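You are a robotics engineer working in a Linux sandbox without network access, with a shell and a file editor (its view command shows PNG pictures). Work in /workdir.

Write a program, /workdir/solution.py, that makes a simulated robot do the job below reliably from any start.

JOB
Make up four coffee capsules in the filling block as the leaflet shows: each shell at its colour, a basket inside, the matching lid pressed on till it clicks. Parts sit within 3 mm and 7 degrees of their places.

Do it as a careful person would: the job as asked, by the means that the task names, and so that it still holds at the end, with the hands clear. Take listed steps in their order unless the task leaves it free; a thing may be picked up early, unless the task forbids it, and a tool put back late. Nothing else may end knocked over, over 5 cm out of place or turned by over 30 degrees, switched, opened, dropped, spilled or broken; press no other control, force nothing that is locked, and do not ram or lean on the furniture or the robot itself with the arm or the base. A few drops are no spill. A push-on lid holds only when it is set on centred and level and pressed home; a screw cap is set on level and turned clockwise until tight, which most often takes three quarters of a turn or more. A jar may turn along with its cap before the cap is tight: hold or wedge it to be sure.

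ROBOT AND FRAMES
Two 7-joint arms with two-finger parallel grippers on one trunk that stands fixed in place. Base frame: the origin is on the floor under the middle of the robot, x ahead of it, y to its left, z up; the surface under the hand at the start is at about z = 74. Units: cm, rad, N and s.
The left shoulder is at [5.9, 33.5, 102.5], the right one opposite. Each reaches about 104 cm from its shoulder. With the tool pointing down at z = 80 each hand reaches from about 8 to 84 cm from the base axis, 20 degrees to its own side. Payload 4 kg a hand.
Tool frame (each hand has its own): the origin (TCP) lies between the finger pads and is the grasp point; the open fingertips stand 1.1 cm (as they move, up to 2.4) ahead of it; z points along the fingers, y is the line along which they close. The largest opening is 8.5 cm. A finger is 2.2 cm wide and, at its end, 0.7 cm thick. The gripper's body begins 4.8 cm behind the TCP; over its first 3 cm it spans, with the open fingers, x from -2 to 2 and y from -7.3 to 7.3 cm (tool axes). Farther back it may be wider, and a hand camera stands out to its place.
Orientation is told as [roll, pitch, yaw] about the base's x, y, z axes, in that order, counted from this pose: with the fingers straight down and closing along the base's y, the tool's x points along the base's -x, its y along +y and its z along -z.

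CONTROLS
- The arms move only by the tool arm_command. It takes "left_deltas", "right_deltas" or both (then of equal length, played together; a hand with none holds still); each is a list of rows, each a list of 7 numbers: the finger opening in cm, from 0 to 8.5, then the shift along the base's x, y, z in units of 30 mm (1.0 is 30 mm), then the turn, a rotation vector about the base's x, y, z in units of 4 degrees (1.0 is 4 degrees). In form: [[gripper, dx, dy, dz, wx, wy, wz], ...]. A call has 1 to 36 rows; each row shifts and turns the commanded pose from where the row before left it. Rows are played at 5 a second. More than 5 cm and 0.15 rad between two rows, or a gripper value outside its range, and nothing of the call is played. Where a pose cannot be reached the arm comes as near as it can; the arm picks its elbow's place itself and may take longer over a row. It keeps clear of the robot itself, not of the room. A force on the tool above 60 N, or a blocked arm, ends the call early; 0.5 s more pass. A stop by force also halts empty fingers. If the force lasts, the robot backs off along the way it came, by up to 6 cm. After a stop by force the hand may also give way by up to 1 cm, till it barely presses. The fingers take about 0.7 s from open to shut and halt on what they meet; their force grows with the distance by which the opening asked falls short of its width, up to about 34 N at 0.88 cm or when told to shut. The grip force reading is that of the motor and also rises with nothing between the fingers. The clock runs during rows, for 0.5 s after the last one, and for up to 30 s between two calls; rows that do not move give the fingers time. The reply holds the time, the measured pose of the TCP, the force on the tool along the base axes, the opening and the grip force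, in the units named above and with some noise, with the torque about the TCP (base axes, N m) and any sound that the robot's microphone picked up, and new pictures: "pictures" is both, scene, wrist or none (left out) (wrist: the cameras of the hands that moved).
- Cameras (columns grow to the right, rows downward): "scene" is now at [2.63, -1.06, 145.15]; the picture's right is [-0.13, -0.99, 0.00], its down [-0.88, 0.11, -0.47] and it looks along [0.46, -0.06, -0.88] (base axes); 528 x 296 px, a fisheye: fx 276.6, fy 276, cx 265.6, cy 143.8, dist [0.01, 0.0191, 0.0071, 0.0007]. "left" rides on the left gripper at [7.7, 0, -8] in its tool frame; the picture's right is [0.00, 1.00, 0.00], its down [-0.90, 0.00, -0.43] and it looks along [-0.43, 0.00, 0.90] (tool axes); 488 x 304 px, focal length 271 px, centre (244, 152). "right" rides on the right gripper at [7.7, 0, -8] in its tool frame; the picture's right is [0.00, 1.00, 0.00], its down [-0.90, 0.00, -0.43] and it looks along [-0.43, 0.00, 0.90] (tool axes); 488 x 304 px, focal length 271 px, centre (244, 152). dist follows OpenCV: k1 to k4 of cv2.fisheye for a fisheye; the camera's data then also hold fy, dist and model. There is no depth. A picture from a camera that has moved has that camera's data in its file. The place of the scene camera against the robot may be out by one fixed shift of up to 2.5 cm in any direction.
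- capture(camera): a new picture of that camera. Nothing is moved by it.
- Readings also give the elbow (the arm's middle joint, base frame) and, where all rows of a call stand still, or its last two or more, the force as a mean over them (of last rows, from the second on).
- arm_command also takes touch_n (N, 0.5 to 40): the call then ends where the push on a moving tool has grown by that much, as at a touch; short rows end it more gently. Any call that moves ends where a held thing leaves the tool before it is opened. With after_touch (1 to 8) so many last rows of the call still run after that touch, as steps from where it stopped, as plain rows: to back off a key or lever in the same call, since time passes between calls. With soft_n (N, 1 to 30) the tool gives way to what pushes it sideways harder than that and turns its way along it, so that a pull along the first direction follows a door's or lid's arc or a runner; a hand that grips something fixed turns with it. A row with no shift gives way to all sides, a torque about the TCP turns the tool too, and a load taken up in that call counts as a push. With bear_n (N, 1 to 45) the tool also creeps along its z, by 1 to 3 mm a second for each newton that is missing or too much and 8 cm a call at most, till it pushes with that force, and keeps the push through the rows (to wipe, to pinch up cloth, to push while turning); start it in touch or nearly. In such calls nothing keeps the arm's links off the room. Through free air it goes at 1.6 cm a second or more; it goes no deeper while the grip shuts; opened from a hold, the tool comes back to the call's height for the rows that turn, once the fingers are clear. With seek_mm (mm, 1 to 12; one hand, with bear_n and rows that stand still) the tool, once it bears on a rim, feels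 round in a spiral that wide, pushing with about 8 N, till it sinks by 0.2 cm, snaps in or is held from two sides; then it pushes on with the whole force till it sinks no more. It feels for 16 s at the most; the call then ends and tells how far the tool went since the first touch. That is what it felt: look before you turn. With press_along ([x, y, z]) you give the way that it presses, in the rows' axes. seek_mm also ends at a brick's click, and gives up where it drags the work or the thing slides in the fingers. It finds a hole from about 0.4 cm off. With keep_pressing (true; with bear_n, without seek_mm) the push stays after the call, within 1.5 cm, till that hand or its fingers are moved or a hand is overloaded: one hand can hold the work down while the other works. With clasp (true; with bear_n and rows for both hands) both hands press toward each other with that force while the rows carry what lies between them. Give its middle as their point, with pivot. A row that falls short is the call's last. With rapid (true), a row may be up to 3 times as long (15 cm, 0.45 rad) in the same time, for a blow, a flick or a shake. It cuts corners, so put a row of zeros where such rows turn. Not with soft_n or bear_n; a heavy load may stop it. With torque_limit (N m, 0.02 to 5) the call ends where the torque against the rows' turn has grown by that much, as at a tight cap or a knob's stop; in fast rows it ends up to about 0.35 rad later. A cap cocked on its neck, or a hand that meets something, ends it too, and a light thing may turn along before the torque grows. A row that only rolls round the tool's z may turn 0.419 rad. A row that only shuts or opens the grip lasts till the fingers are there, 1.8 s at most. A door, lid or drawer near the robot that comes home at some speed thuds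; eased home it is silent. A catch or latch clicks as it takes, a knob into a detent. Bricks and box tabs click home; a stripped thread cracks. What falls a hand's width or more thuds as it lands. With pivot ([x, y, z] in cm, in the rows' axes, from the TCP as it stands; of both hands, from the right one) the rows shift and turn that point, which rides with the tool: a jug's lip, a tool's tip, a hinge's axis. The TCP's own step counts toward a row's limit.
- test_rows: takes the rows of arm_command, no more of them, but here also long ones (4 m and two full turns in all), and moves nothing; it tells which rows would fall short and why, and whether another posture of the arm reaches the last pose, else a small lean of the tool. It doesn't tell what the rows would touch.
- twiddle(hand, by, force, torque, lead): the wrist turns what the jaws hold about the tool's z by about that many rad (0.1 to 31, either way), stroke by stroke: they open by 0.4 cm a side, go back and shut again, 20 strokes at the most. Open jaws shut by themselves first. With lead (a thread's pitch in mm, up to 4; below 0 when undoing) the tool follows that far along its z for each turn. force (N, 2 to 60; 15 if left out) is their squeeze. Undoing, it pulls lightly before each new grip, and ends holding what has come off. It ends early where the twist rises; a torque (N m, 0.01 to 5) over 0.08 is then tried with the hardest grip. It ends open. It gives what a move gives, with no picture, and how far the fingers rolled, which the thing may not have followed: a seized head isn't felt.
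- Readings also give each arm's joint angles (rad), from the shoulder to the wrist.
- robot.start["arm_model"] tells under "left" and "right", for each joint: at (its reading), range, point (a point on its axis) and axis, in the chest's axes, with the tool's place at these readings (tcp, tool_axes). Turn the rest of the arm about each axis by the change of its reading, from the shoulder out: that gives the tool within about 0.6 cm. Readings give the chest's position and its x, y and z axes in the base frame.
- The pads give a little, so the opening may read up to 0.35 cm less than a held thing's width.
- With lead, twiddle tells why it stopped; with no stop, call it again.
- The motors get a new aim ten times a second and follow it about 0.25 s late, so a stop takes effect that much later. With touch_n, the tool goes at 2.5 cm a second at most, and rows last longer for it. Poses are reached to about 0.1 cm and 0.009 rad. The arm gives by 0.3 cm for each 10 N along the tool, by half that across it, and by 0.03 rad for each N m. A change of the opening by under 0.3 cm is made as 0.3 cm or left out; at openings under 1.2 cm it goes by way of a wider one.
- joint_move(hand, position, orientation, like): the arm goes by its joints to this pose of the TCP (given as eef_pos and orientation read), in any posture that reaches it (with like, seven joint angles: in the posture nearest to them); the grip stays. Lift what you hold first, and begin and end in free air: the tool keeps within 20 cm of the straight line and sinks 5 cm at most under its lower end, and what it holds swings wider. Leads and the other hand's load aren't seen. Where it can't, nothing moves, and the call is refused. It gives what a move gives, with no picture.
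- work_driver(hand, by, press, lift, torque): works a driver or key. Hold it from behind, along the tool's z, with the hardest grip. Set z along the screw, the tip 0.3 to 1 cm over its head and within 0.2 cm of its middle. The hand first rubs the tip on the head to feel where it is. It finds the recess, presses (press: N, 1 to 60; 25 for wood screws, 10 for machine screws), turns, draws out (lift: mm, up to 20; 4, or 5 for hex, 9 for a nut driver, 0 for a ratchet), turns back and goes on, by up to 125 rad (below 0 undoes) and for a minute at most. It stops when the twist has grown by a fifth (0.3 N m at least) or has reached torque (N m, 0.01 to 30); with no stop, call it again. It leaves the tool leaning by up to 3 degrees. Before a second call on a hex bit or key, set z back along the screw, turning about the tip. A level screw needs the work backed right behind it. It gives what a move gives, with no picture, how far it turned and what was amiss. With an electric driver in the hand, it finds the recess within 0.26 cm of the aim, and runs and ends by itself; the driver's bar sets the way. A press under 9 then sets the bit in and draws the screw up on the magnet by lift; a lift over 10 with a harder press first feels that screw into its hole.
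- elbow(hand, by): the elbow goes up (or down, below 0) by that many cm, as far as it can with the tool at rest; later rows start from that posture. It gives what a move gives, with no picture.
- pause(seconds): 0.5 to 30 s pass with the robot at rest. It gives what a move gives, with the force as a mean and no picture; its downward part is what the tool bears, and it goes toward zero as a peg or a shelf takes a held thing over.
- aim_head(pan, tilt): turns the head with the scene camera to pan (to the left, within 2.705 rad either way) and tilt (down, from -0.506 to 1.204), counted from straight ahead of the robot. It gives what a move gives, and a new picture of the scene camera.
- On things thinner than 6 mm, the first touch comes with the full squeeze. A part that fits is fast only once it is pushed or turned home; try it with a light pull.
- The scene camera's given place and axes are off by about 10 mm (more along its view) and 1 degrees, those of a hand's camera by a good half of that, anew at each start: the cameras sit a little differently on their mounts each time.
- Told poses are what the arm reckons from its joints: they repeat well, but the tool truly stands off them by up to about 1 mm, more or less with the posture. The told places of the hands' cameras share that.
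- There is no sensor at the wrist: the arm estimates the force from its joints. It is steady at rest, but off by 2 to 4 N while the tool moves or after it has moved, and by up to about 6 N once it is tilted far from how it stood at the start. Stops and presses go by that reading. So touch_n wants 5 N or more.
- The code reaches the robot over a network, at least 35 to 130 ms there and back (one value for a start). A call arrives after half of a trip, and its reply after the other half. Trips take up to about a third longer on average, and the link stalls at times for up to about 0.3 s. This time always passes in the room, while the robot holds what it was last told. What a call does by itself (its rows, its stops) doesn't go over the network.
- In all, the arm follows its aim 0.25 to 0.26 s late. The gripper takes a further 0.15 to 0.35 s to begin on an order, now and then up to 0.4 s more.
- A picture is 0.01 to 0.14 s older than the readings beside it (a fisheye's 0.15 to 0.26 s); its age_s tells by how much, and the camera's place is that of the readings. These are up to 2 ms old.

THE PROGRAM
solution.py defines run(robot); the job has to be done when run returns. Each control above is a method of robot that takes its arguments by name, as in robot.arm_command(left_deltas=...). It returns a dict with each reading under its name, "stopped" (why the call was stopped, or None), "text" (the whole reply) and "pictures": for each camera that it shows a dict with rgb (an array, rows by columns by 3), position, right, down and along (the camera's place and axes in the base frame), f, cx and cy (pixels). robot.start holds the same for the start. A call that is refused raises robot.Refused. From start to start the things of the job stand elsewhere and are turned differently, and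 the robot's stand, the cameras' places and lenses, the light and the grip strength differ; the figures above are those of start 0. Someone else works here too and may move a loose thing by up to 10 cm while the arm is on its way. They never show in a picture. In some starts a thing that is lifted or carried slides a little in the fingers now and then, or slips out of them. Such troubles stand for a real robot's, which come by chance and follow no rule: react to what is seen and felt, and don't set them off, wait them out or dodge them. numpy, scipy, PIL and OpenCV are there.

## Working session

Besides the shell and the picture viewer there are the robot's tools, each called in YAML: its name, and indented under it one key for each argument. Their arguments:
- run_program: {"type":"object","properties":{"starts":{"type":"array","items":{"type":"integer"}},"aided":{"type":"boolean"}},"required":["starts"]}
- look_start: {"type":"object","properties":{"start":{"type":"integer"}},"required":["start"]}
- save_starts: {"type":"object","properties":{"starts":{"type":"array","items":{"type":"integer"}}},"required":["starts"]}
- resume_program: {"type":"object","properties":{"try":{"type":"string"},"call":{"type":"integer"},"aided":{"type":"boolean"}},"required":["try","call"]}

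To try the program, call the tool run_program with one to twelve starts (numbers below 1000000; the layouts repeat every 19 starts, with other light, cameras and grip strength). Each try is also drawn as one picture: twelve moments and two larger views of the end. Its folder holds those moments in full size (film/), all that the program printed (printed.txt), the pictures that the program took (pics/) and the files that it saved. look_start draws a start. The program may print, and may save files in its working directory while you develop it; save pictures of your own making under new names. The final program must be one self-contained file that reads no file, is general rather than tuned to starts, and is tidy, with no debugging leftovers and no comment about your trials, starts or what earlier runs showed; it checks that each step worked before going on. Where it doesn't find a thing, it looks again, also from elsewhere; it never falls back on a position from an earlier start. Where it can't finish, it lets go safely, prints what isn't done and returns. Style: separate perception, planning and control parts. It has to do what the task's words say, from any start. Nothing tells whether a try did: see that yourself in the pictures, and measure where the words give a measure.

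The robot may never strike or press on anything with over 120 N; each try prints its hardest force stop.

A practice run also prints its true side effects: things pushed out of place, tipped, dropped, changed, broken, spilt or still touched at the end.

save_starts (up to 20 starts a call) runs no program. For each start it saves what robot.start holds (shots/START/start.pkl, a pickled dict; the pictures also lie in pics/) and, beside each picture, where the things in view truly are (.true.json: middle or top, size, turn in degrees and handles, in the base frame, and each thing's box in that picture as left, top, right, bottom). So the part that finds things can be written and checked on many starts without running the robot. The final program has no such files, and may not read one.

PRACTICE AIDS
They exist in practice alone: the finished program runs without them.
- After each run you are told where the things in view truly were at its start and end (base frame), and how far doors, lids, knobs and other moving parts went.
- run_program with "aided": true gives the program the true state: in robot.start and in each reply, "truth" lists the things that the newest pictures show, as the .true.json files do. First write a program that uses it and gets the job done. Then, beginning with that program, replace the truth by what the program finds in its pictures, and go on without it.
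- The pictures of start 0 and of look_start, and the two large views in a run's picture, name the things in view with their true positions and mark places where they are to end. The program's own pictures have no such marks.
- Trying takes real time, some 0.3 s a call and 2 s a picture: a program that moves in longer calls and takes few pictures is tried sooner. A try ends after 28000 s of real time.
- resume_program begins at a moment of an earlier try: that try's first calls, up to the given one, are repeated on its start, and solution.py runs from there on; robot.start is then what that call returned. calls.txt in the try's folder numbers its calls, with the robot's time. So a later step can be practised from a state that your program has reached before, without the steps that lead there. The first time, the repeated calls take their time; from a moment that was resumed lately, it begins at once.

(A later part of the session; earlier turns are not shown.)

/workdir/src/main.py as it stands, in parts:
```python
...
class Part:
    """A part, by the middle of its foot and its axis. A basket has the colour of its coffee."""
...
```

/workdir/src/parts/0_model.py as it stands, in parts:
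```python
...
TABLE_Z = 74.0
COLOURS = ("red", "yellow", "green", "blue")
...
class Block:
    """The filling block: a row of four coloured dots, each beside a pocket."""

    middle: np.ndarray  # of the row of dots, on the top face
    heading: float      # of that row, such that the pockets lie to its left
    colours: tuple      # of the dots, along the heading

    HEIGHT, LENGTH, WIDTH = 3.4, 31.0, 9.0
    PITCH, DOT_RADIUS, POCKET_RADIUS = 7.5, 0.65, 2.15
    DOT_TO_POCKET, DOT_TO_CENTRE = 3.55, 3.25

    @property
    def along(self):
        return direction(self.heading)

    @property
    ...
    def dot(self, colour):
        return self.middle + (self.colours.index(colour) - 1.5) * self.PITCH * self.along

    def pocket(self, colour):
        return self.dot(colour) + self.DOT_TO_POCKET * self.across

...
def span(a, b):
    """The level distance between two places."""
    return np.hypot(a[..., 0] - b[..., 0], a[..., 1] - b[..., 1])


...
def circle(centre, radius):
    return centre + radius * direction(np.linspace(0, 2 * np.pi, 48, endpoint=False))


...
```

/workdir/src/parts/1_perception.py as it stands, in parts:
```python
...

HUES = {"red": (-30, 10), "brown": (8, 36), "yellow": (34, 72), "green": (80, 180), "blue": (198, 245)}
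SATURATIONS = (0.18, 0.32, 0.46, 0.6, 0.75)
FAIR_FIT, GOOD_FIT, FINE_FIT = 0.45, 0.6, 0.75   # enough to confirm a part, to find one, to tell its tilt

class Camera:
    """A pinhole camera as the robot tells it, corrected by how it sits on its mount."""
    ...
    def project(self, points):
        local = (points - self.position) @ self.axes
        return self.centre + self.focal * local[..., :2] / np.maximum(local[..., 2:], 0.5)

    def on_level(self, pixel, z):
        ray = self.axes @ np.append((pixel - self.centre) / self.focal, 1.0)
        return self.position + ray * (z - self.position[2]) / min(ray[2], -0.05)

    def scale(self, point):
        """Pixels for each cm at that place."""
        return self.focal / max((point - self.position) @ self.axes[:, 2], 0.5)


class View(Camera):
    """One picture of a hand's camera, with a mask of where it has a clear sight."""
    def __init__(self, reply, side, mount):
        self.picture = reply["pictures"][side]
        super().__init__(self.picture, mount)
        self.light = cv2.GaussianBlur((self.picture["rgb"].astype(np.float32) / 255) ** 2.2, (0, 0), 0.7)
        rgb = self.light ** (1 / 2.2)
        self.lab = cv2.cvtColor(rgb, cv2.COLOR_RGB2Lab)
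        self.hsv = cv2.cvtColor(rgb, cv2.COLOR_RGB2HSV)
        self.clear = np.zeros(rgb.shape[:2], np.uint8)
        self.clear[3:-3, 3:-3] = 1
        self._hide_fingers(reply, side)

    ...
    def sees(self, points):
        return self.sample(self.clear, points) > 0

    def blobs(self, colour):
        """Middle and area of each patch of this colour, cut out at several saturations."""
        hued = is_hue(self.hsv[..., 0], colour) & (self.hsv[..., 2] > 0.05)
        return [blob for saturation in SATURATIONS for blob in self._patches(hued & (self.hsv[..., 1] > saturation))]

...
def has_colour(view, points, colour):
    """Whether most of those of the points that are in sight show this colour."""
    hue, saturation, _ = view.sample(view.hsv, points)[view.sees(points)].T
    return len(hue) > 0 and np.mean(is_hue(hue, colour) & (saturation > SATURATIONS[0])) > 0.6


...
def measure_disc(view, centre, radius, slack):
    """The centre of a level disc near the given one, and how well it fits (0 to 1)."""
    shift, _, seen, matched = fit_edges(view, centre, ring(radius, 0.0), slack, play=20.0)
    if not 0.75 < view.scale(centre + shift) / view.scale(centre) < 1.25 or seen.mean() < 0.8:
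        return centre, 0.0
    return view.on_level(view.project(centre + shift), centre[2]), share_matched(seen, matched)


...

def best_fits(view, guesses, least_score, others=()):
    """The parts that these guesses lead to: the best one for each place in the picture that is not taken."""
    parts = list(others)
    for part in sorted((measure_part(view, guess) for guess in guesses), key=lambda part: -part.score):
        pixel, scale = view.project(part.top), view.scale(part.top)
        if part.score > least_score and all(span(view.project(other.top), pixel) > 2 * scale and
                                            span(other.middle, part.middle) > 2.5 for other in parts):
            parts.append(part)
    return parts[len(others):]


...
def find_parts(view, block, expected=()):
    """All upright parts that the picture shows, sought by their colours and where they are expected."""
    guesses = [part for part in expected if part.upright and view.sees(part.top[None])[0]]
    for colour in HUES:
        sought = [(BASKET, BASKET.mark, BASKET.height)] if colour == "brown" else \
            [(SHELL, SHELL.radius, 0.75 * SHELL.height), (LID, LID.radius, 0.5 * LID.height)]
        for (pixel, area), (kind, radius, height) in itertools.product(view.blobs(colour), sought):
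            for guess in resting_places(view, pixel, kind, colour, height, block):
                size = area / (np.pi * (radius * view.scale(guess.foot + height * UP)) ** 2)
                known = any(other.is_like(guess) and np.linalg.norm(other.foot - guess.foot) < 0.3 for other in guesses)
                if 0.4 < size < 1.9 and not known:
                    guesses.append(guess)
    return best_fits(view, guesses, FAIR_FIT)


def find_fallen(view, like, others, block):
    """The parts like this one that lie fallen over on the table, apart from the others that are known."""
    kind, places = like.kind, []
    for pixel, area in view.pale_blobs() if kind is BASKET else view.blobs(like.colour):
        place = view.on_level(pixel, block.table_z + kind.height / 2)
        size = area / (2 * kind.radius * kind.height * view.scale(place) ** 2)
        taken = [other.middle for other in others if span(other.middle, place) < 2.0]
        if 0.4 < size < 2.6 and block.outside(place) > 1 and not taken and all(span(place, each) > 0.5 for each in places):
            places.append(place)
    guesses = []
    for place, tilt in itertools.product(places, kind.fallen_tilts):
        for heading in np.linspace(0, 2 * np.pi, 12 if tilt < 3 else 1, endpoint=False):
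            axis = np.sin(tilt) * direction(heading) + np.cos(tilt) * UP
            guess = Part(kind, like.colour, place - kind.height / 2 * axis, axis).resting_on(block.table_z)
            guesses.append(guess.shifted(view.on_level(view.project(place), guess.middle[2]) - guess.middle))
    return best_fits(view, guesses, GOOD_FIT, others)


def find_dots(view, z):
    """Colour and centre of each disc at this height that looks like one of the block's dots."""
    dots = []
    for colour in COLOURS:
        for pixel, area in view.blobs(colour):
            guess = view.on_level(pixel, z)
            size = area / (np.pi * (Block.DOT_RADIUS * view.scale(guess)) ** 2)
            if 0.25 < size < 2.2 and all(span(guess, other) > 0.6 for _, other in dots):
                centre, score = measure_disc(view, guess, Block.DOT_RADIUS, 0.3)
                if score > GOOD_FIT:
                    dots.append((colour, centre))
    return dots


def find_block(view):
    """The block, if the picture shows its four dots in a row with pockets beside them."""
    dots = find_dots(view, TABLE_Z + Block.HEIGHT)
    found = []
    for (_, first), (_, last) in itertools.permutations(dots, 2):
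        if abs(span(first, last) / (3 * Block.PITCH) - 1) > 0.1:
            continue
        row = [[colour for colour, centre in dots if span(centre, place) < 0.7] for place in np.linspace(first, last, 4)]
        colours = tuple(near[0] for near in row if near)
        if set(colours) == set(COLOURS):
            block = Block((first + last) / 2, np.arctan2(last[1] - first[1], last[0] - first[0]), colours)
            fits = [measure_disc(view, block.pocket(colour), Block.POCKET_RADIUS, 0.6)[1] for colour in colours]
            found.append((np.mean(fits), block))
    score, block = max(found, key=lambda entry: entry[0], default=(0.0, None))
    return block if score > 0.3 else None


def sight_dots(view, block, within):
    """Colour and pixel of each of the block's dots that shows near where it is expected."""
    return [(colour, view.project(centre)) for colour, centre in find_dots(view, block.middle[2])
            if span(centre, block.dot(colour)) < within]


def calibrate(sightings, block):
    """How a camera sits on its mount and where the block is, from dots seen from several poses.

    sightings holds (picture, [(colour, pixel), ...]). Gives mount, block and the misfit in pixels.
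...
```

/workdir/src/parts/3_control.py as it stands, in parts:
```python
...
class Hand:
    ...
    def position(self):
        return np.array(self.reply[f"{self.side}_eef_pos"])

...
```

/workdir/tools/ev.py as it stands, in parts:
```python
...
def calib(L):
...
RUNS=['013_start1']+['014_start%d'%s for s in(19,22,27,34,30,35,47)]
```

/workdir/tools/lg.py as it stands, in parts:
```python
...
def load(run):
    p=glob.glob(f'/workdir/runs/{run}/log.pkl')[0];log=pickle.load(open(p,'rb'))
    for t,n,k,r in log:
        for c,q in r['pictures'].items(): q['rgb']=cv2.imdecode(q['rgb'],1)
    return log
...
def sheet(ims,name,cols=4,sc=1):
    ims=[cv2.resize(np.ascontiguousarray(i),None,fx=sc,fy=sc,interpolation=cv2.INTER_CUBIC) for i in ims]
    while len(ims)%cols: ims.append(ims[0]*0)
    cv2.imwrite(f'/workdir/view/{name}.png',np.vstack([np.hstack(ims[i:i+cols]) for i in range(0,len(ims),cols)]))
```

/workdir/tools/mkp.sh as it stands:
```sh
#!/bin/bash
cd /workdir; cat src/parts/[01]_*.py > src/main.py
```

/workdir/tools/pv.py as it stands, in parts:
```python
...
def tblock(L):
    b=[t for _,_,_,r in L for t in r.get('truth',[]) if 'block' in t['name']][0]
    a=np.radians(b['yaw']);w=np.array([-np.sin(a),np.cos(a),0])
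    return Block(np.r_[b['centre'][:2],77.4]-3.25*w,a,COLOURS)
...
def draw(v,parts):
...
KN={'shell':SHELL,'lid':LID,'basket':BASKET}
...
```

```bash
cd /workdir && python - <<'E'
p='src/parts/1_perception.py';s=open(p).read()
s=s.replace('"blue": (198, 245)}','"blue": (198, 255)}')
s=s.replace("SATURATIONS = (0.18, 0.32, 0.46, 0.6, 0.75)\n","SATURATIONS = (0.18, 0.32, 0.46, 0.6, 0.75)     # at which patches are cut out\nVIVID = 0.42                                    # the least saturation of a part's colour\n")
s=s.replace("FAIR_FIT, GOOD_FIT, FINE_FIT = 0.45, 0.6, 0.75   #","FAIR_FIT, GOOD_FIT, FINE_FIT = 0.5, 0.6, 0.75   #")
s=s.replace("(saturation > SATURATIONS[0])) > 0.6","(saturation > VIVID)) > 0.6")
s=s.replace("return best_fits(view, guesses, FAIR_FIT)\n","return best_fits(view, guesses)\n")
s=s.replace("def best_fits(view, guesses, least_score, others=()):","def best_fits(view, guesses, others=()):").replace("part.score > least_score and all(span(view.project(other.top), pixel) > 2 * scale and\n                                            span","part.score > GOOD_FIT and all(span(view.project(other.top), pixel) > 2 * scale and\n                                         span")
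s=s.replace("best_fits(view, guesses, GOOD_FIT, others)","best_fits(view, guesses, others)")
old=s[s.index('def find_dots('):]
new='''def find_dots(view, z):
    """Colour and centre of each disc at this height that looks like one of the block's dots."""
    dots = []
    for colour in COLOURS:
        for pixel, area in view.blobs(colour):
            guess = view.on_level(pixel, z)
            size = area / (np.pi * (Block.DOT_RADIUS * view.scale(guess)) ** 2)
            if 0.25 < size < 2.2 and all(span(guess, other) > 0.6 for hue, other in dots if hue == colour):
                centre, score = measure_disc(view, guess, Block.DOT_RADIUS, 0.3)
                if score > GOOD_FIT:
                    dots.append((colour, centre))
    return dots


def matching_dots(dots, block, within):
    """For each of the block's colours the nearest of these dots, if there is one near where it is expected."""
    ranked = sorted(dots, key=lambda dot: -span(dot[1], block.dot(dot[0])))
    return {colour: centre for colour, centre in ranked if span(centre, block.dot(colour)) < within}


def find_block(view, colours=None):
    """The block, if the picture shows it: by its dots if their order is known, else by dots and pockets."""
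    dots = find_dots(view, TABLE_Z + Block.HEIGHT)
    orders = [colours] if colours else itertools.permutations(COLOURS)
    found = []
    for order, ((one, first), (other, last)) in itertools.product(orders, itertools.permutations(dots, 2)):
        steps = order.index(other) - order.index(one)
        if steps < 2 or abs(span(first, last) / (steps * Block.PITCH) - 1) > 0.1:
            continue
        middle = first + (1.5 - order.index(one)) * (last - first) / steps
        block = Block(middle, np.arctan2(last[1] - first[1], last[0] - first[0]), order)
        marks = len(matching_dots(dots, block, within=0.8))
        if marks >= 3:
            pockets = [measure_disc(view, block.pocket(colour), Block.POCKET_RADIUS, 0.6)[1] for colour in order]
            if colours or marks + sum(fit > FAIR_FIT for fit in pockets) >= 7:
                found.append((marks + sum(pockets), block))
    return max(found, key=lambda entry: entry[0], default=(0.0, None))[1]


def sight_dots(view, block, within):
    """Colour and pixel of each of the block's dots that shows near where it is expected."""
    dots = matching_dots(find_dots(view, block.middle[2]), block, within)
    return [(colour, view.project(centre)) for colour, centre in dots.items()]


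def calibrate(sightings, block):
    """How a camera sits on its mount and where the block is, from dots seen from several poses.

    sightings holds (picture, [(colour, pixel), ...]). Gives mount, block and the misfit in pixels.
    """
    def misses(values):
        placed = replace(block, middle=values[6:9], heading=values[9])
        cameras = [(Camera(picture, values[:6]), dots) for picture, dots in sightings]
        return np.ravel([camera.project(placed.dot(colour)) - pixel for camera, dots in cameras for colour, pixel in dots])

    def residuals(values):
        doubts = np.r_[[0.6] * 3, [0.012] * 3, block.doubt, block.doubt, 0.02, block.doubt / 10]
        return np.r_[misses(values) / 0.3, (values - beliefs) / doubts]

    beliefs = np.r_[np.zeros(6), block.middle, block.heading]
    values = least_squares(residuals, beliefs, loss="soft_l1").x
    placed = replace(block, middle=values[6:9], heading=values[9], doubt=0.1)
    return values[:6], placed, np.percentile(abs(misses(values)), 80)
'''
s=s.replace(old,new);open(p,'w').write(s)
p='src/parts/0_model.py';s=open(p).read()
s=s.replace("    colours: tuple      # of the dots, along the heading\n","    colours: tuple      # of the dots, along the heading\n    doubt: float = 3.0  # by how much its place may be off\n")
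open(p,'w').write(s)
E
tools/mkp.sh
cat > tools/ev3.py <<'E'
import sys;sys.path[:0]=['tools','src']
from ev import *
for run in RUNS+['014_start6']:
    L=load(run);B=tblock(L);out=[];S={'left':[],'right':[]};b0=None
    for i,(t,n,k,r) in enumerate(L[:60]):
        if i and r['pictures'] and ('prepare' in t or 'locate' in t):
            side=list(r['pictures'])[-1];v=View(r,side,np.zeros(6))
            vis=sum(v.sees(circle(B.dot(c),.8)).all() for c in COLOURS)
            b=find_block(v);b0=b0 or b
            out.append(f"{vis}:"+('-' if b is None else '%.1f'%span(b.centre,B.centre)+('' if b.colours==b0.colours else '!')))
            if 'calibrate_camera/look' in t:S[side].append((v.picture,sight_dots(v,b0,3)))
    print(run,' '.join(out))
    for side in S:
        if sum(len(d) for _,d in S[side]):
            m,b0,e=calibrate(S[side][:7],b0);print('   ',side,[len(d) for _,d in S[side]][:7],m[:3],m[3:]*100,b0.middle-B.middle,round(np.degrees((b0.heading-B.heading+3)%(2*np.pi)-3),1),round(e,2))
E
time python tools/ev3.py
```

```text
013_start1 4:1.3 4:1.1 4:1.4 3:- 3:- 3:- 3:- 4:1.3 4:- 4:1.9 4:1.5 4:0.4 3:0.8 4:0.2 3:7.8! 4:0.3 3:- 3:- 2:-
    left [4, 3, 3, 3, 3, 4, 4] [-0.07  1.23 -0.28] [-0.38  0.29 -1.47] [-0.04  0.05 -0.  ] 0.0 0.24
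    right [4, 3, 4, 3, 4, 3] [-0.31 -0.19  0.85] [ 0.02  0.24 -0.8 ] [-0.18  0.04  0.  ] 0.3 0.13
014_start19 4:0.6 4:0.6 3:- 3:- 4:0.6 3:- 4:0.4 2:- 4:0.7 3:- 4:0.5 3:- 3:0.6 4:0.5 3:- 4:0.2 3:- 4:0.6 3:-
    left [4, 3, 3, 4, 3, 4, 2] [0.02 0.39 0.54] [0.12 0.31 0.28] [-0.12 -0.06 -0.  ] -0.7 0.2
    right [4, 3, 3, 4, 3, 4, 3] [-0.02  0.34 -0.15] [-0.02  0.33  0.02] [-0.12 -0.01 -0.  ] -0.5 0.21
014_start22 4:0.3 4:0.4 3:- 3:- 3:- 3:- 4:0.6 3:- 4:0.4 4:0.5 4:0.7 3:- 3:0.3 4:0.6 3:- 4:0.6 3:- 3:- 2:-
    left [4, 3, 3, 3, 3, 4, 3] [0.31 0.43 0.6 ] [ 0.24 -0.46 -0.47] [ 0.07  0.05 -0.01] 0.1 0.21
    right [4, 3, 3, 4, 3, 4, 3] [ 0.49 -0.06  0.95] [-0.82  0.18 -0.03] [ 0.07 -0.07 -0.01] 0.2 0.22
014_start27 4:0.7 4:0.7 3:- 3:- 3:0.7 3:- 4:0.6 3:- 4:0.6 2:- 4:0.3 3:- 3:- 4:0.3 3:- 4:0.3 2:- 4:0.4 2:-
    left [4, 3, 3, 4, 3, 4, 3] [-0.53 -0.23  0.25] [ 0.25 -0.17  0.41] [ 0.02  0.02 -0.  ] 0.3 0.14
    right [4, 3, 3, 4, 3, 4, 3] [-0.15  0.22 -0.16] [ 0.16 -0.42 -0.36] [-0.01  0.01 -0.01] 0.6 0.26
014_start34 4:1.0 4:0.9 4:0.8 2:- 2:- 4:0.7 3:- 4:0.4 3:- 4:1.4 3:- 4:0.2 3:- 3:- 3:- 3:- 4:0.4 3:- 4:0.4 4:0.2
    left [4, 2, 2, 4, 3, 4, 3] [ 0.33 -0.59  0.7 ] [-0.35  0.4  -0.65] [ 0.07 -0.16  0.  ] 0.2 0.2
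    right [4, 3, 3, 3, 3, 4, 3] [-0.22 -0.06 -0.52] [-0.04 -0.22  0.97] [-0.09 -0.12  0.  ] 0.0 0.11
014_start30 4:0.6 4:0.6 3:- 3:- 3:0.7 3:- 4:0.9 2:- 4:0.9 0:- 4:0.7 3:- 4:0.6 4:0.6 3:- 4:0.7 3:- 3:- 0:-
    left [4, 3, 3, 3, 3, 4, 3] [-0.17 -0.85  0.19] [-0.39 -0.54  1.66] [-0.1 -0.1 -0. ] -0.4 0.11
    right [4, 3, 4, 4, 3, 4, 3] [-0.56  0.15 -0.25] [-0.18 -0.42  0.04] [-0.09 -0.08  0.  ] -0.3 0.25
014_start35 4:0.4 4:0.4 3:- 3:- 3:- 3:- 4:0.3 4:0.5 4:0.5 2:- 4:0.6 4:0.7 4:0.6 3:- 3:- 3:- 1:- 0:-
    left [4, 3, 3, 3, 3, 4, 4] [ 0.04  0.43 -0.33] [ 0.71 -1.26 -0.15] [-0.01  0.05 -0.01] -0.4 0.28
    right [4, 4, 4, 3, 3, 3] [0.48 0.21 0.17] [-0.49 -0.09  0.38] [ 0.04 -0.   -0.01] -0.1 0.14
014_start47 4:- 4:0.7 4:0.5 3:- 3:- 4:0.5 3:- 4:0.5 3:- 3:- 2:- 4:1.0 3:- 3:- 3:1.0 3:- 4:1.1 2:- 4:1.1 3:1.0
    left [4, 3, 2, 4, 3, 4, 3] [ 0.41  0.   -0.57] [ 0.62 -0.14  0.94] [ 0.01 -0.03 -0.01] 0.4 0.2
    right [4, 3, 2, 3, 3, 4, 2] [-0.84 -0.66 -0.09] [-0.65 -0.34  0.21] [-0.05 -0.04 -0.01] 0.4 0.11
014_start6 4:0.6 4:0.4 3:- 3:- 3:- 3:- 4:0.2 2:- 3:- 4:0.6 3:- 3:- 4:0.6 3:- 3:- 4:0.6 3:- 3:- 4:0.6
    left [4, 3, 3, 3, 3, 4, 2] [ 0.15 -0.07  0.54] [ 0.46  0.37 -0.53] [ 0.11 -0.1  -0.  ] 0.3 0.2
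    right [3, 3, 3, 3, 3, 3] [-0.37 -0.52 -0.32] [-0.07  0.43  1.35] [ 0.01 -0.08 -0.  ] 0.1 0.21
real	1m14.151s
user	1m13.801s
sys	0m1.843s
```

```bash
cd /workdir && cat > /tmp/a.py <<'E'
import sys;sys.path[:0]=['tools','src']
from ev import *
L=load('013_start1');B=tblock(L);ims=[]
for i,(t,n,k,r) in enumerate(L[:60]):
    if i and r['pictures'] and ('prepare' in t or 'locate' in t):
        side=list(r['pictures'])[-1];v=View(r,side,np.zeros(6));b=find_block(v)
        if b is not None and span(b.centre,B.centre)>3:
            print(i,t,b,[(c,p.round(1)) for c,p in find_dots(v,77.4)],[measure_disc(v,b.pocket(c),2.15,.6)[1] for c in b.colours]);ims.append(draw(v,[]))
sheet(ims,'a',1)
E
python /tmp/a.py
```

```text
37 prepare/calibrate_camera/look Block(middle=array([55.6 ,  2.33, 77.4 ]), heading=np.float64(-1.6442537148205478), colours=('yellow', 'green', 'blue', 'red'), doubt=3.0) [('yellow', array([56.5, 13.9, 77.4])), ('green', array([55.9,  6.2, 77.4])), ('blue', array([57.4, -2.6, 77.4])), ('blue', array([55.3, -1.5, 77.4])), ('blue', array([58.9,  4.4, 77.4]))] [np.float64(0.9791666666666666), np.float64(0.8125), np.float64(0.9583333333333334), np.float64(0.6875)]
```

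View /workdir/view/a.png

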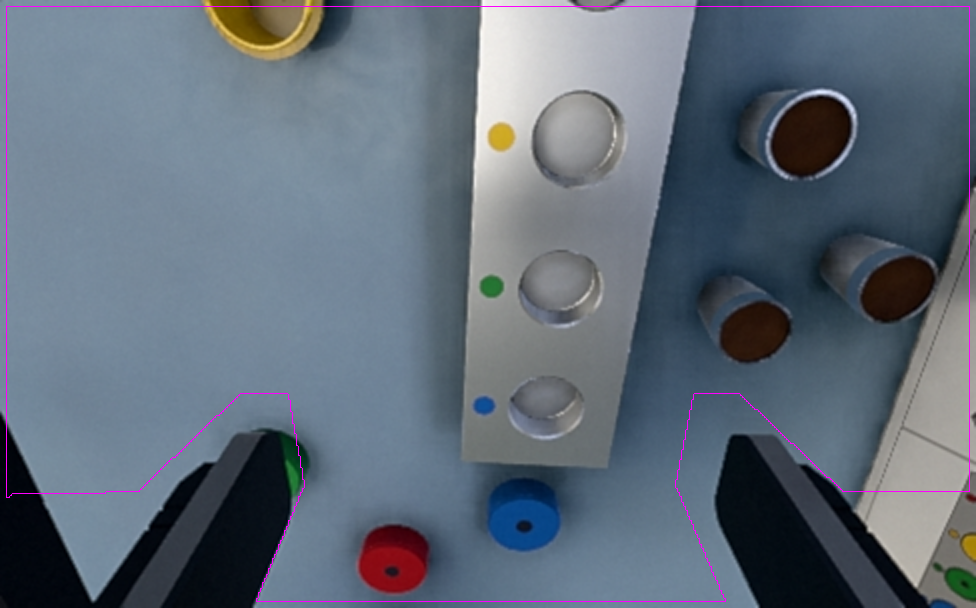

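```bash
cd /workdir && python - <<'E'
p='src/parts/1_perception.py';s=open(p).read()
old=s[s.index("        marks = len(matching_dots(dots, block, within=0.8))"):s.index("    return max(found, key=lambda entry: entry[0], default=(0.0, None))[1]\n\n\ndef sight_dots")]
new='''        if len(matching_dots(dots, block, within=0.8)) >= (3 if colours else 4):
            pockets = sum(measure_disc(view, block.pocket(colour), Block.POCKET_RADIUS, 0.6)[1] for colour in order)
            if colours or pockets > 1.5:
                found.append((pockets, block))
'''
s=s.replace(old,new);open(p,'w').write(s)
E
tools/mkp.sh
cat > tools/ev4.py <<'E'
import sys;sys.path[:0]=['tools','src']
from ev import *
ims=[]
for run in sys.argv[1:]:
    L=load(run);B=tblock(L)
    try: C=calib(L)
    except Exception: C={}
    n=0
    for i,(t,nm,k,r) in enumerate(L):
        F=[x for x in r.get('truth',[]) if x['name'].split()[-1] in KN and x['tilt']>40]
        if i and r['pictures'] and F and 'load' not in t:
            side=list(r['pictures'])[-1];v=View(r,side,C[side][0] if side in C else np.zeros(6))
            F=[x for x in F if v.sees(circle(np.array(x['centre']),2.5)).all()]
            if not F or n>=10: continue
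            n+=1;P=find_parts(v,B);G=[]
            for x in F:
                like=Part(KN[x['name'].split()[-1]],'brown' if 'basket' in x['name'] else x['name'].split()[0],np.zeros(3))
                t0=time.time();Q=find_fallen(v,like,P,B);G+=Q
                print(run,i,x['name'],x['centre'],x['tilt'],x.get('yaw'),'cam z %.0f'%v.position[2],'->',[(q.middle.round(1),np.degrees([q.tilt,q.heading]).round(),round(q.score,2)) for q in Q],round(time.time()-t0,1))
            ims.append(draw(v,G))
sheet(ims[:9],'a',3,.5)
E
python tools/ev4.py 014_start47 011_start0
```

```text
014_start47 199 filled coffee basket [73.3, -12.0, 75.8] 84 0.0 cam z 92 -> [(array([ 74.8, -12.2,  75.8]), array([ 84., -90.]), np.float64(0.64))] 1.2
014_start47 219 filled coffee basket [73.3, -12.0, 75.8] 84 0.0 cam z 93 -> [(array([ 59.6, -32.7,  75.8]), array([  84., -154.]), np.float64(0.62))] 1.4
014_start47 223 filled coffee basket [73.3, -12.0, 75.8] 84 0.0 cam z 118 -> [(array([ 73.6, -12.1,  75.8]), array([ 84., -93.]), np.float64(0.9)), (array([85. ,  8.9, 75.8]), array([84., 82.]), np.float64(0.71)), (array([88.9,  8.4, 75.8]), array([  84., -104.]), np.float64(0.61))] 2.0
014_start47 225 filled coffee basket [73.3, -12.0, 75.8] 84 0.0 cam z 118 -> [(array([83.3, 23.2, 75.8]), array([84., 99.]), np.float64(0.66))] 1.8
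014_start47 233 filled coffee basket [73.3, -12.0, 75.8] 84 0.0 cam z 118 -> [(array([ 73.5, -12.1,  75.8]), array([ 84., -95.]), np.float64(0.86)), (array([85.2, 13.6, 75.8]), array([84., 94.]), np.float64(0.8))] 1.6
014_start47 236 filled coffee basket [73.3, -12.0, 75.8] 84 0.0 cam z 118 -> [(array([ 73.4, -12.1,  75.8]), array([ 84., -92.]), np.float64(0.85)), (array([ 83.6, -13.8,  75.8]), array([84., 93.]), np.float64(0.63))] 1.6
014_start47 238 filled coffee basket [73.3, -12.0, 75.8] 84 0.0 cam z 118 -> [(array([ 73.3, -12. ,  75.8]), array([ 84., -93.]), np.float64(0.92)), (array([92.3,  9.1, 75.8]), array([  84., -107.]), np.float64(0.72))] 1.8
014_start47 248 filled coffee basket [73.3, -12.0, 75.8] 84 0.0 cam z 118 -> [(array([ 73.4, -12. ,  75.8]), array([ 84., -90.]), np.float64(0.92)), (array([92.1, 23.6, 75.8]), array([ 84., -62.]), np.float64(0.63))] 1.1
014_start47 256 filled coffee basket [73.3, -12.0, 75.8] 84 0.0 cam z 118 -> [(array([ 73.5, -12.1,  75.8]), array([ 84., -96.]), np.float64(0.89)), (array([85. ,  8.9, 75.8]), array([ 84., -91.]), np.float64(0.72))] 1.6
014_start47 258 filled coffee basket [73.3, -12.0, 75.8] 84 0.0 cam z 118 -> [] 2.0
011_start0 26 filled coffee basket [43.5, 8.9, 75.8] 84 48.0 cam z 95 -> [(array([43.6,  8.5, 75.8]), array([ 84., -41.]), np.float64(0.7))] 0.3
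011_start0 27 filled coffee basket [43.5, 8.9, 75.8] 84 48.0 cam z 99 -> [(array([43.5,  8.5, 75.8]), array([ 84., -41.]), np.float64(0.81))] 0.2
011_start0 28 filled coffee basket [43.5, 8.9, 75.8] 84 48.0 cam z 95 -> [(array([43.5,  8.5, 75.8]), array([ 84., -40.]), np.float64(0.85))] 0.3
011_start0 36 filled coffee basket [43.5, 8.9, 75.8] 84 48.0 cam z 98 -> [(array([43.6,  8.4, 75.8]), array([ 84., -42.]), np.float64(0.78))] 0.2
011_start0 37 filled coffee basket [43.5, 8.9, 75.8] 84 48.0 cam z 94 -> [(array([43.5,  8.5, 75.8]), array([ 84., -39.]), np.float64(0.7))] 0.2
011_start0 43 filled coffee basket [43.5, 8.9, 75.8] 84 48.0 cam z 98 -> [(array([43.6,  8.4, 75.8]), array([ 84., -42.]), np.float64(0.8))] 0.1
011_start0 44 filled coffee basket [43.5, 8.9, 75.8] 84 48.0 cam z 94 -> [(array([43.7,  8.3, 75.8]), array([ 84., -41.]), np.float64(0.81))] 0.2
011_start0 50 filled coffee basket [43.5, 8.9, 75.8] 84 48.0 cam z 98 -> [(array([43.6,  8.3, 75.8]), array([ 84., -42.]), np.float64(0.8))] 0.2
011_start0 51 filled coffee basket [43.5, 8.9, 75.8] 84 48.0 cam z 94 -> [(array([43.7,  8.3, 75.8]), array([ 84., -42.]), np.float64(0.79))] 0.4
011_start0 57 filled coffee basket [43.5, 8.9, 75.8] 84 48.0 cam z 98 -> [(array([43.6,  8.3, 75.8]), array([ 84., -41.]), np.float64(0.75))] 0.1
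```

View /workdir/view/a.png

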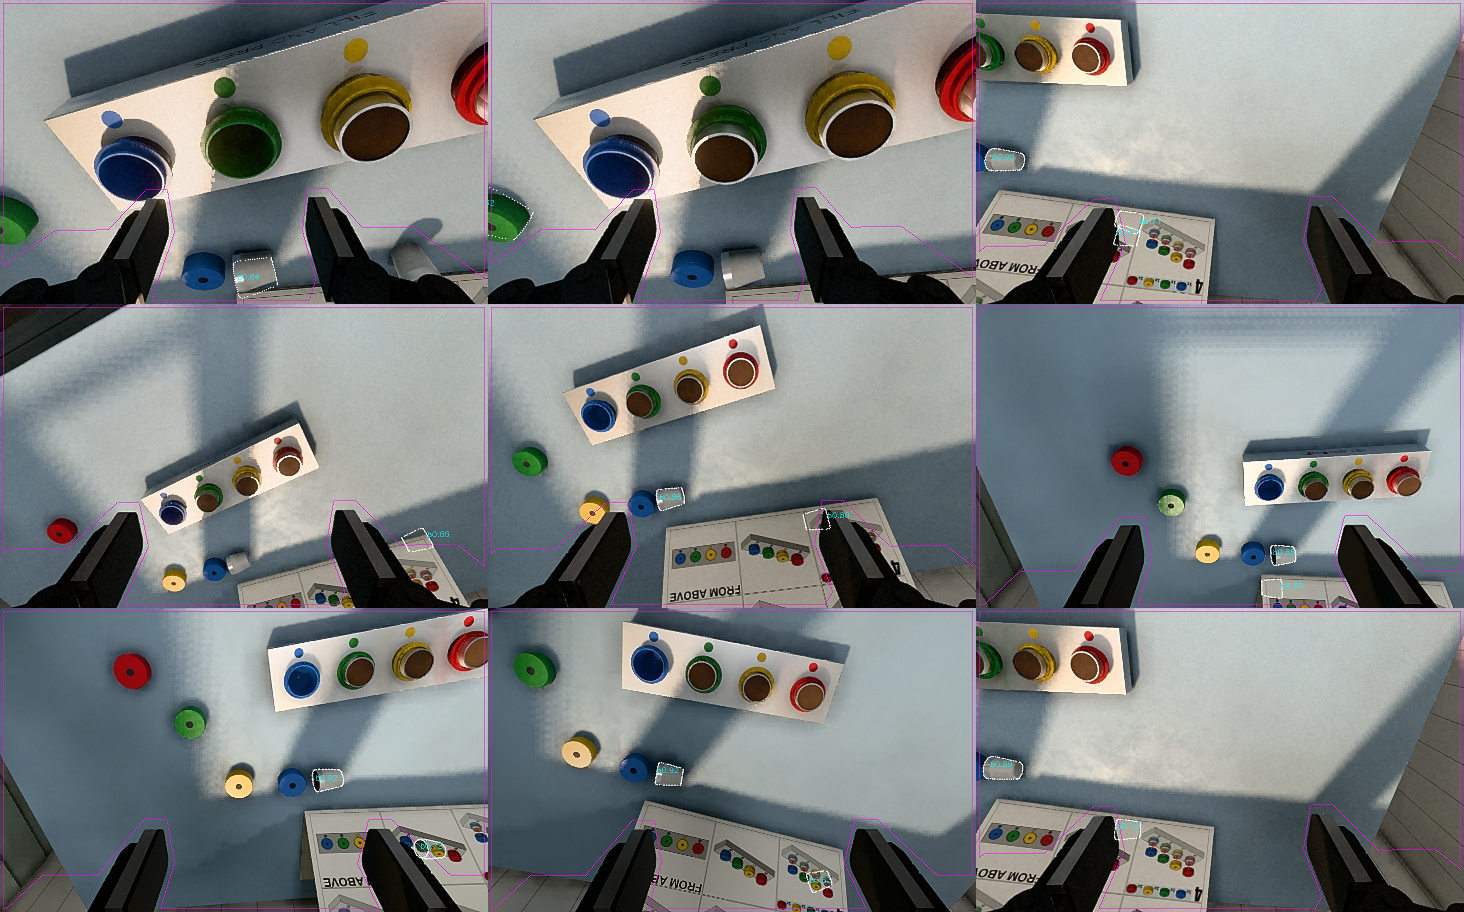

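```bash
cd /workdir && cp solution.py /tmp/solution_old.py && cat src/parts/0_model.py > solution.py && cat >> solution.py <<'E'
def ax(yaw,lean): return Rotation.from_euler("yz", [-lean, yaw]).as_matrix() @ np.diag([-1.0, 1.0, -1.0])
def run(robot):
    print([j['range'] for j in robot.start['arm_model']['left']['joints']] if 'joints' in robot.start['arm_model']['left'] else robot.start['arm_model']['left'].keys())
    r=robot.joint_move(hand='right',position=[36,-48,104],orientation=[0,0,-.7],like=[-0.5, 0.5, -1.1, 1.5, 0.5, 1.4, 2.45])
    r=robot.joint_move(hand='left',position=[44,28,108],orientation=[0,0,0],like=[-0.5, 0.5, -1.1, 1.5, 0.5, 1.4, 2.45])
    p0=np.array(r['left_eef_pos']);seen=set();f=open('all.txt','w')
    for x,y in[(40,20),(34,30),(40,0),(58,35),(70,10)]:
        b=np.arctan2(y-33.5,x-5.9);out=[]
        for turn in(.4,1.0,1.6,2.2,2.8,3.4,4.2,5):
            yaw=b+turn;res=''
            for lean in(.6,-.95):
                W=[(p0,0,0),((x,y,86),yaw/2,0),((x,y,86),yaw,0),((x,y,84),yaw,lean),((x,y,77),yaw,lean)];rows=[]
                for (pa,ya,la),(pb,yb,lb) in zip(W,W[1:]):
                    rows.append([8.5,*((np.array(pb)-pa)/3),*(Rotation.from_matrix(ax(yb,lb)@ax(ya,la).T).as_rotvec()/np.radians(4))])
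                t=robot.test_rows(left_deltas=[[float(v) for v in q] for q in rows])
                print(x,y,turn,lean,t['text'],file=f);k=t['text'][:12]
                if k not in seen and len(seen)<3: seen.add(k);print({a:b for a,b in t.items() if a!='truth'})
                res+=k[:5]+'|'
            out.append(res)
        print(x,y,*out)
E

```

```text
(no output)
```

run_program:
  starts: [1]

```text
start 1: the program ran to its end; ended at 10 s after 82 calls; force stops 0; side effects: none; picture: runs/015_start1/film.png
truly, at the start (base frame, cm): filling block middle [59.3, 9.9, 75.7], turned -94.0 degrees; red capsule shell middle [64.7, 36.4, 75.8], turned -80.0 degrees; filled coffee basket middle [74.9, 28.3, 76.2], turned -46.0 degrees; yellow capsule shell middle [46.1, 19.9, 75.8], turned 163.0 degrees; filled coffee basket middle [70.0, 13.9, 76.2], turned 32.0 degrees; green capsule shell middle [77.5, 41.4, 75.8], turned -164.0 degrees; filled coffee basket middle [76.0, 6.4, 76.2], turned -79.0 degrees; blue capsule shell middle [43.7, 33.2, 75.8], turned 80.0 degrees; filled coffee basket middle [69.4, 4.0, 76.2], turned -143.0 degrees; red capsule lid middle [48.2, -16.6, 75.0], turned 15.0 degrees; yellow capsule lid middle [47.8, -26.0, 75.0], turned 126.0 degrees; green capsule lid middle [40.4, -7.7, 75.0], turned 21.0 degrees; blue capsule lid middle [57.8, -12.2, 75.0], turned -171.0 degrees
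truly, at the end (base frame, cm): filling block middle [59.3, 9.9, 75.7], turned -94.0 degrees; red capsule shell middle [64.7, 36.4, 75.8], turned -80.0 degrees; filled coffee basket middle [74.9, 28.3, 76.2], turned -46.0 degrees; yellow capsule shell middle [46.1, 19.9, 75.8], turned 163.0 degrees; filled coffee basket middle [70.0, 13.9, 76.2], turned 32.0 degrees; green capsule shell middle [77.5, 41.4, 75.8], turned -164.0 degrees; filled coffee basket middle [76.0, 6.4, 76.2], turned -79.0 degrees; blue capsule shell middle [43.7, 33.2, 75.8], turned 80.0 degrees; filled coffee basket middle [69.4, 4.0, 76.2], turned -143.0 degrees; red capsule lid middle [48.2, -16.6, 75.0], turned 15.0 degrees; yellow capsule lid middle [47.8, -26.0, 75.0], turned 126.0 degrees; green capsule lid middle [40.4, -7.7, 75.0], turned 21.0 degrees; blue capsule lid middle [57.8, -12.2, 75.0], turned -171.0 degrees
dict_keys(['at', 'range', 'point', 'axis', 'slides', 'tcp', 'tool_axes'])
{'stopped': None, 'text': 'left hand would fall short: row 3, 4 (row 3: joint 4 at its end (1 is at the shoulder); short by 0.2 cm and 0.052 rad; no clear posture reaches the last pose from here; it does with the tool turned by [0.0, 0.262, 0.0] rad about the base axes)', 'left hand would fall short': 'row 3, 4 (row 3: joint 4 at its end (1 is at the shoulder); short by 0.2 cm and 0.052 rad; no clear posture reaches the last pose from here; it does with the tool turned by [0.0, 0.262, 0.0] rad about the base axes)', 'pictures': {}}
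{'stopped': None, 'text': 'every row is in reach', 'every row is in reach': '', 'pictures': {}}
40 20 left |every| every|every| every|every| every|every| every|left | every|left | every|every| every|every|
34 30 left |every| every|every| every|every| every|every| every|left | every|left | every|every| every|every|
40 0 every|left | every|every| every|every| every|every| every|every| every|every| every|every| every|every|
58 35 every|left | every|every| every|every| every|every| every|every| every|every| every|every| every|every|
70 10 every|left | every|left | every|every| left |every| left |every| left |every| left |every| every|left |
```

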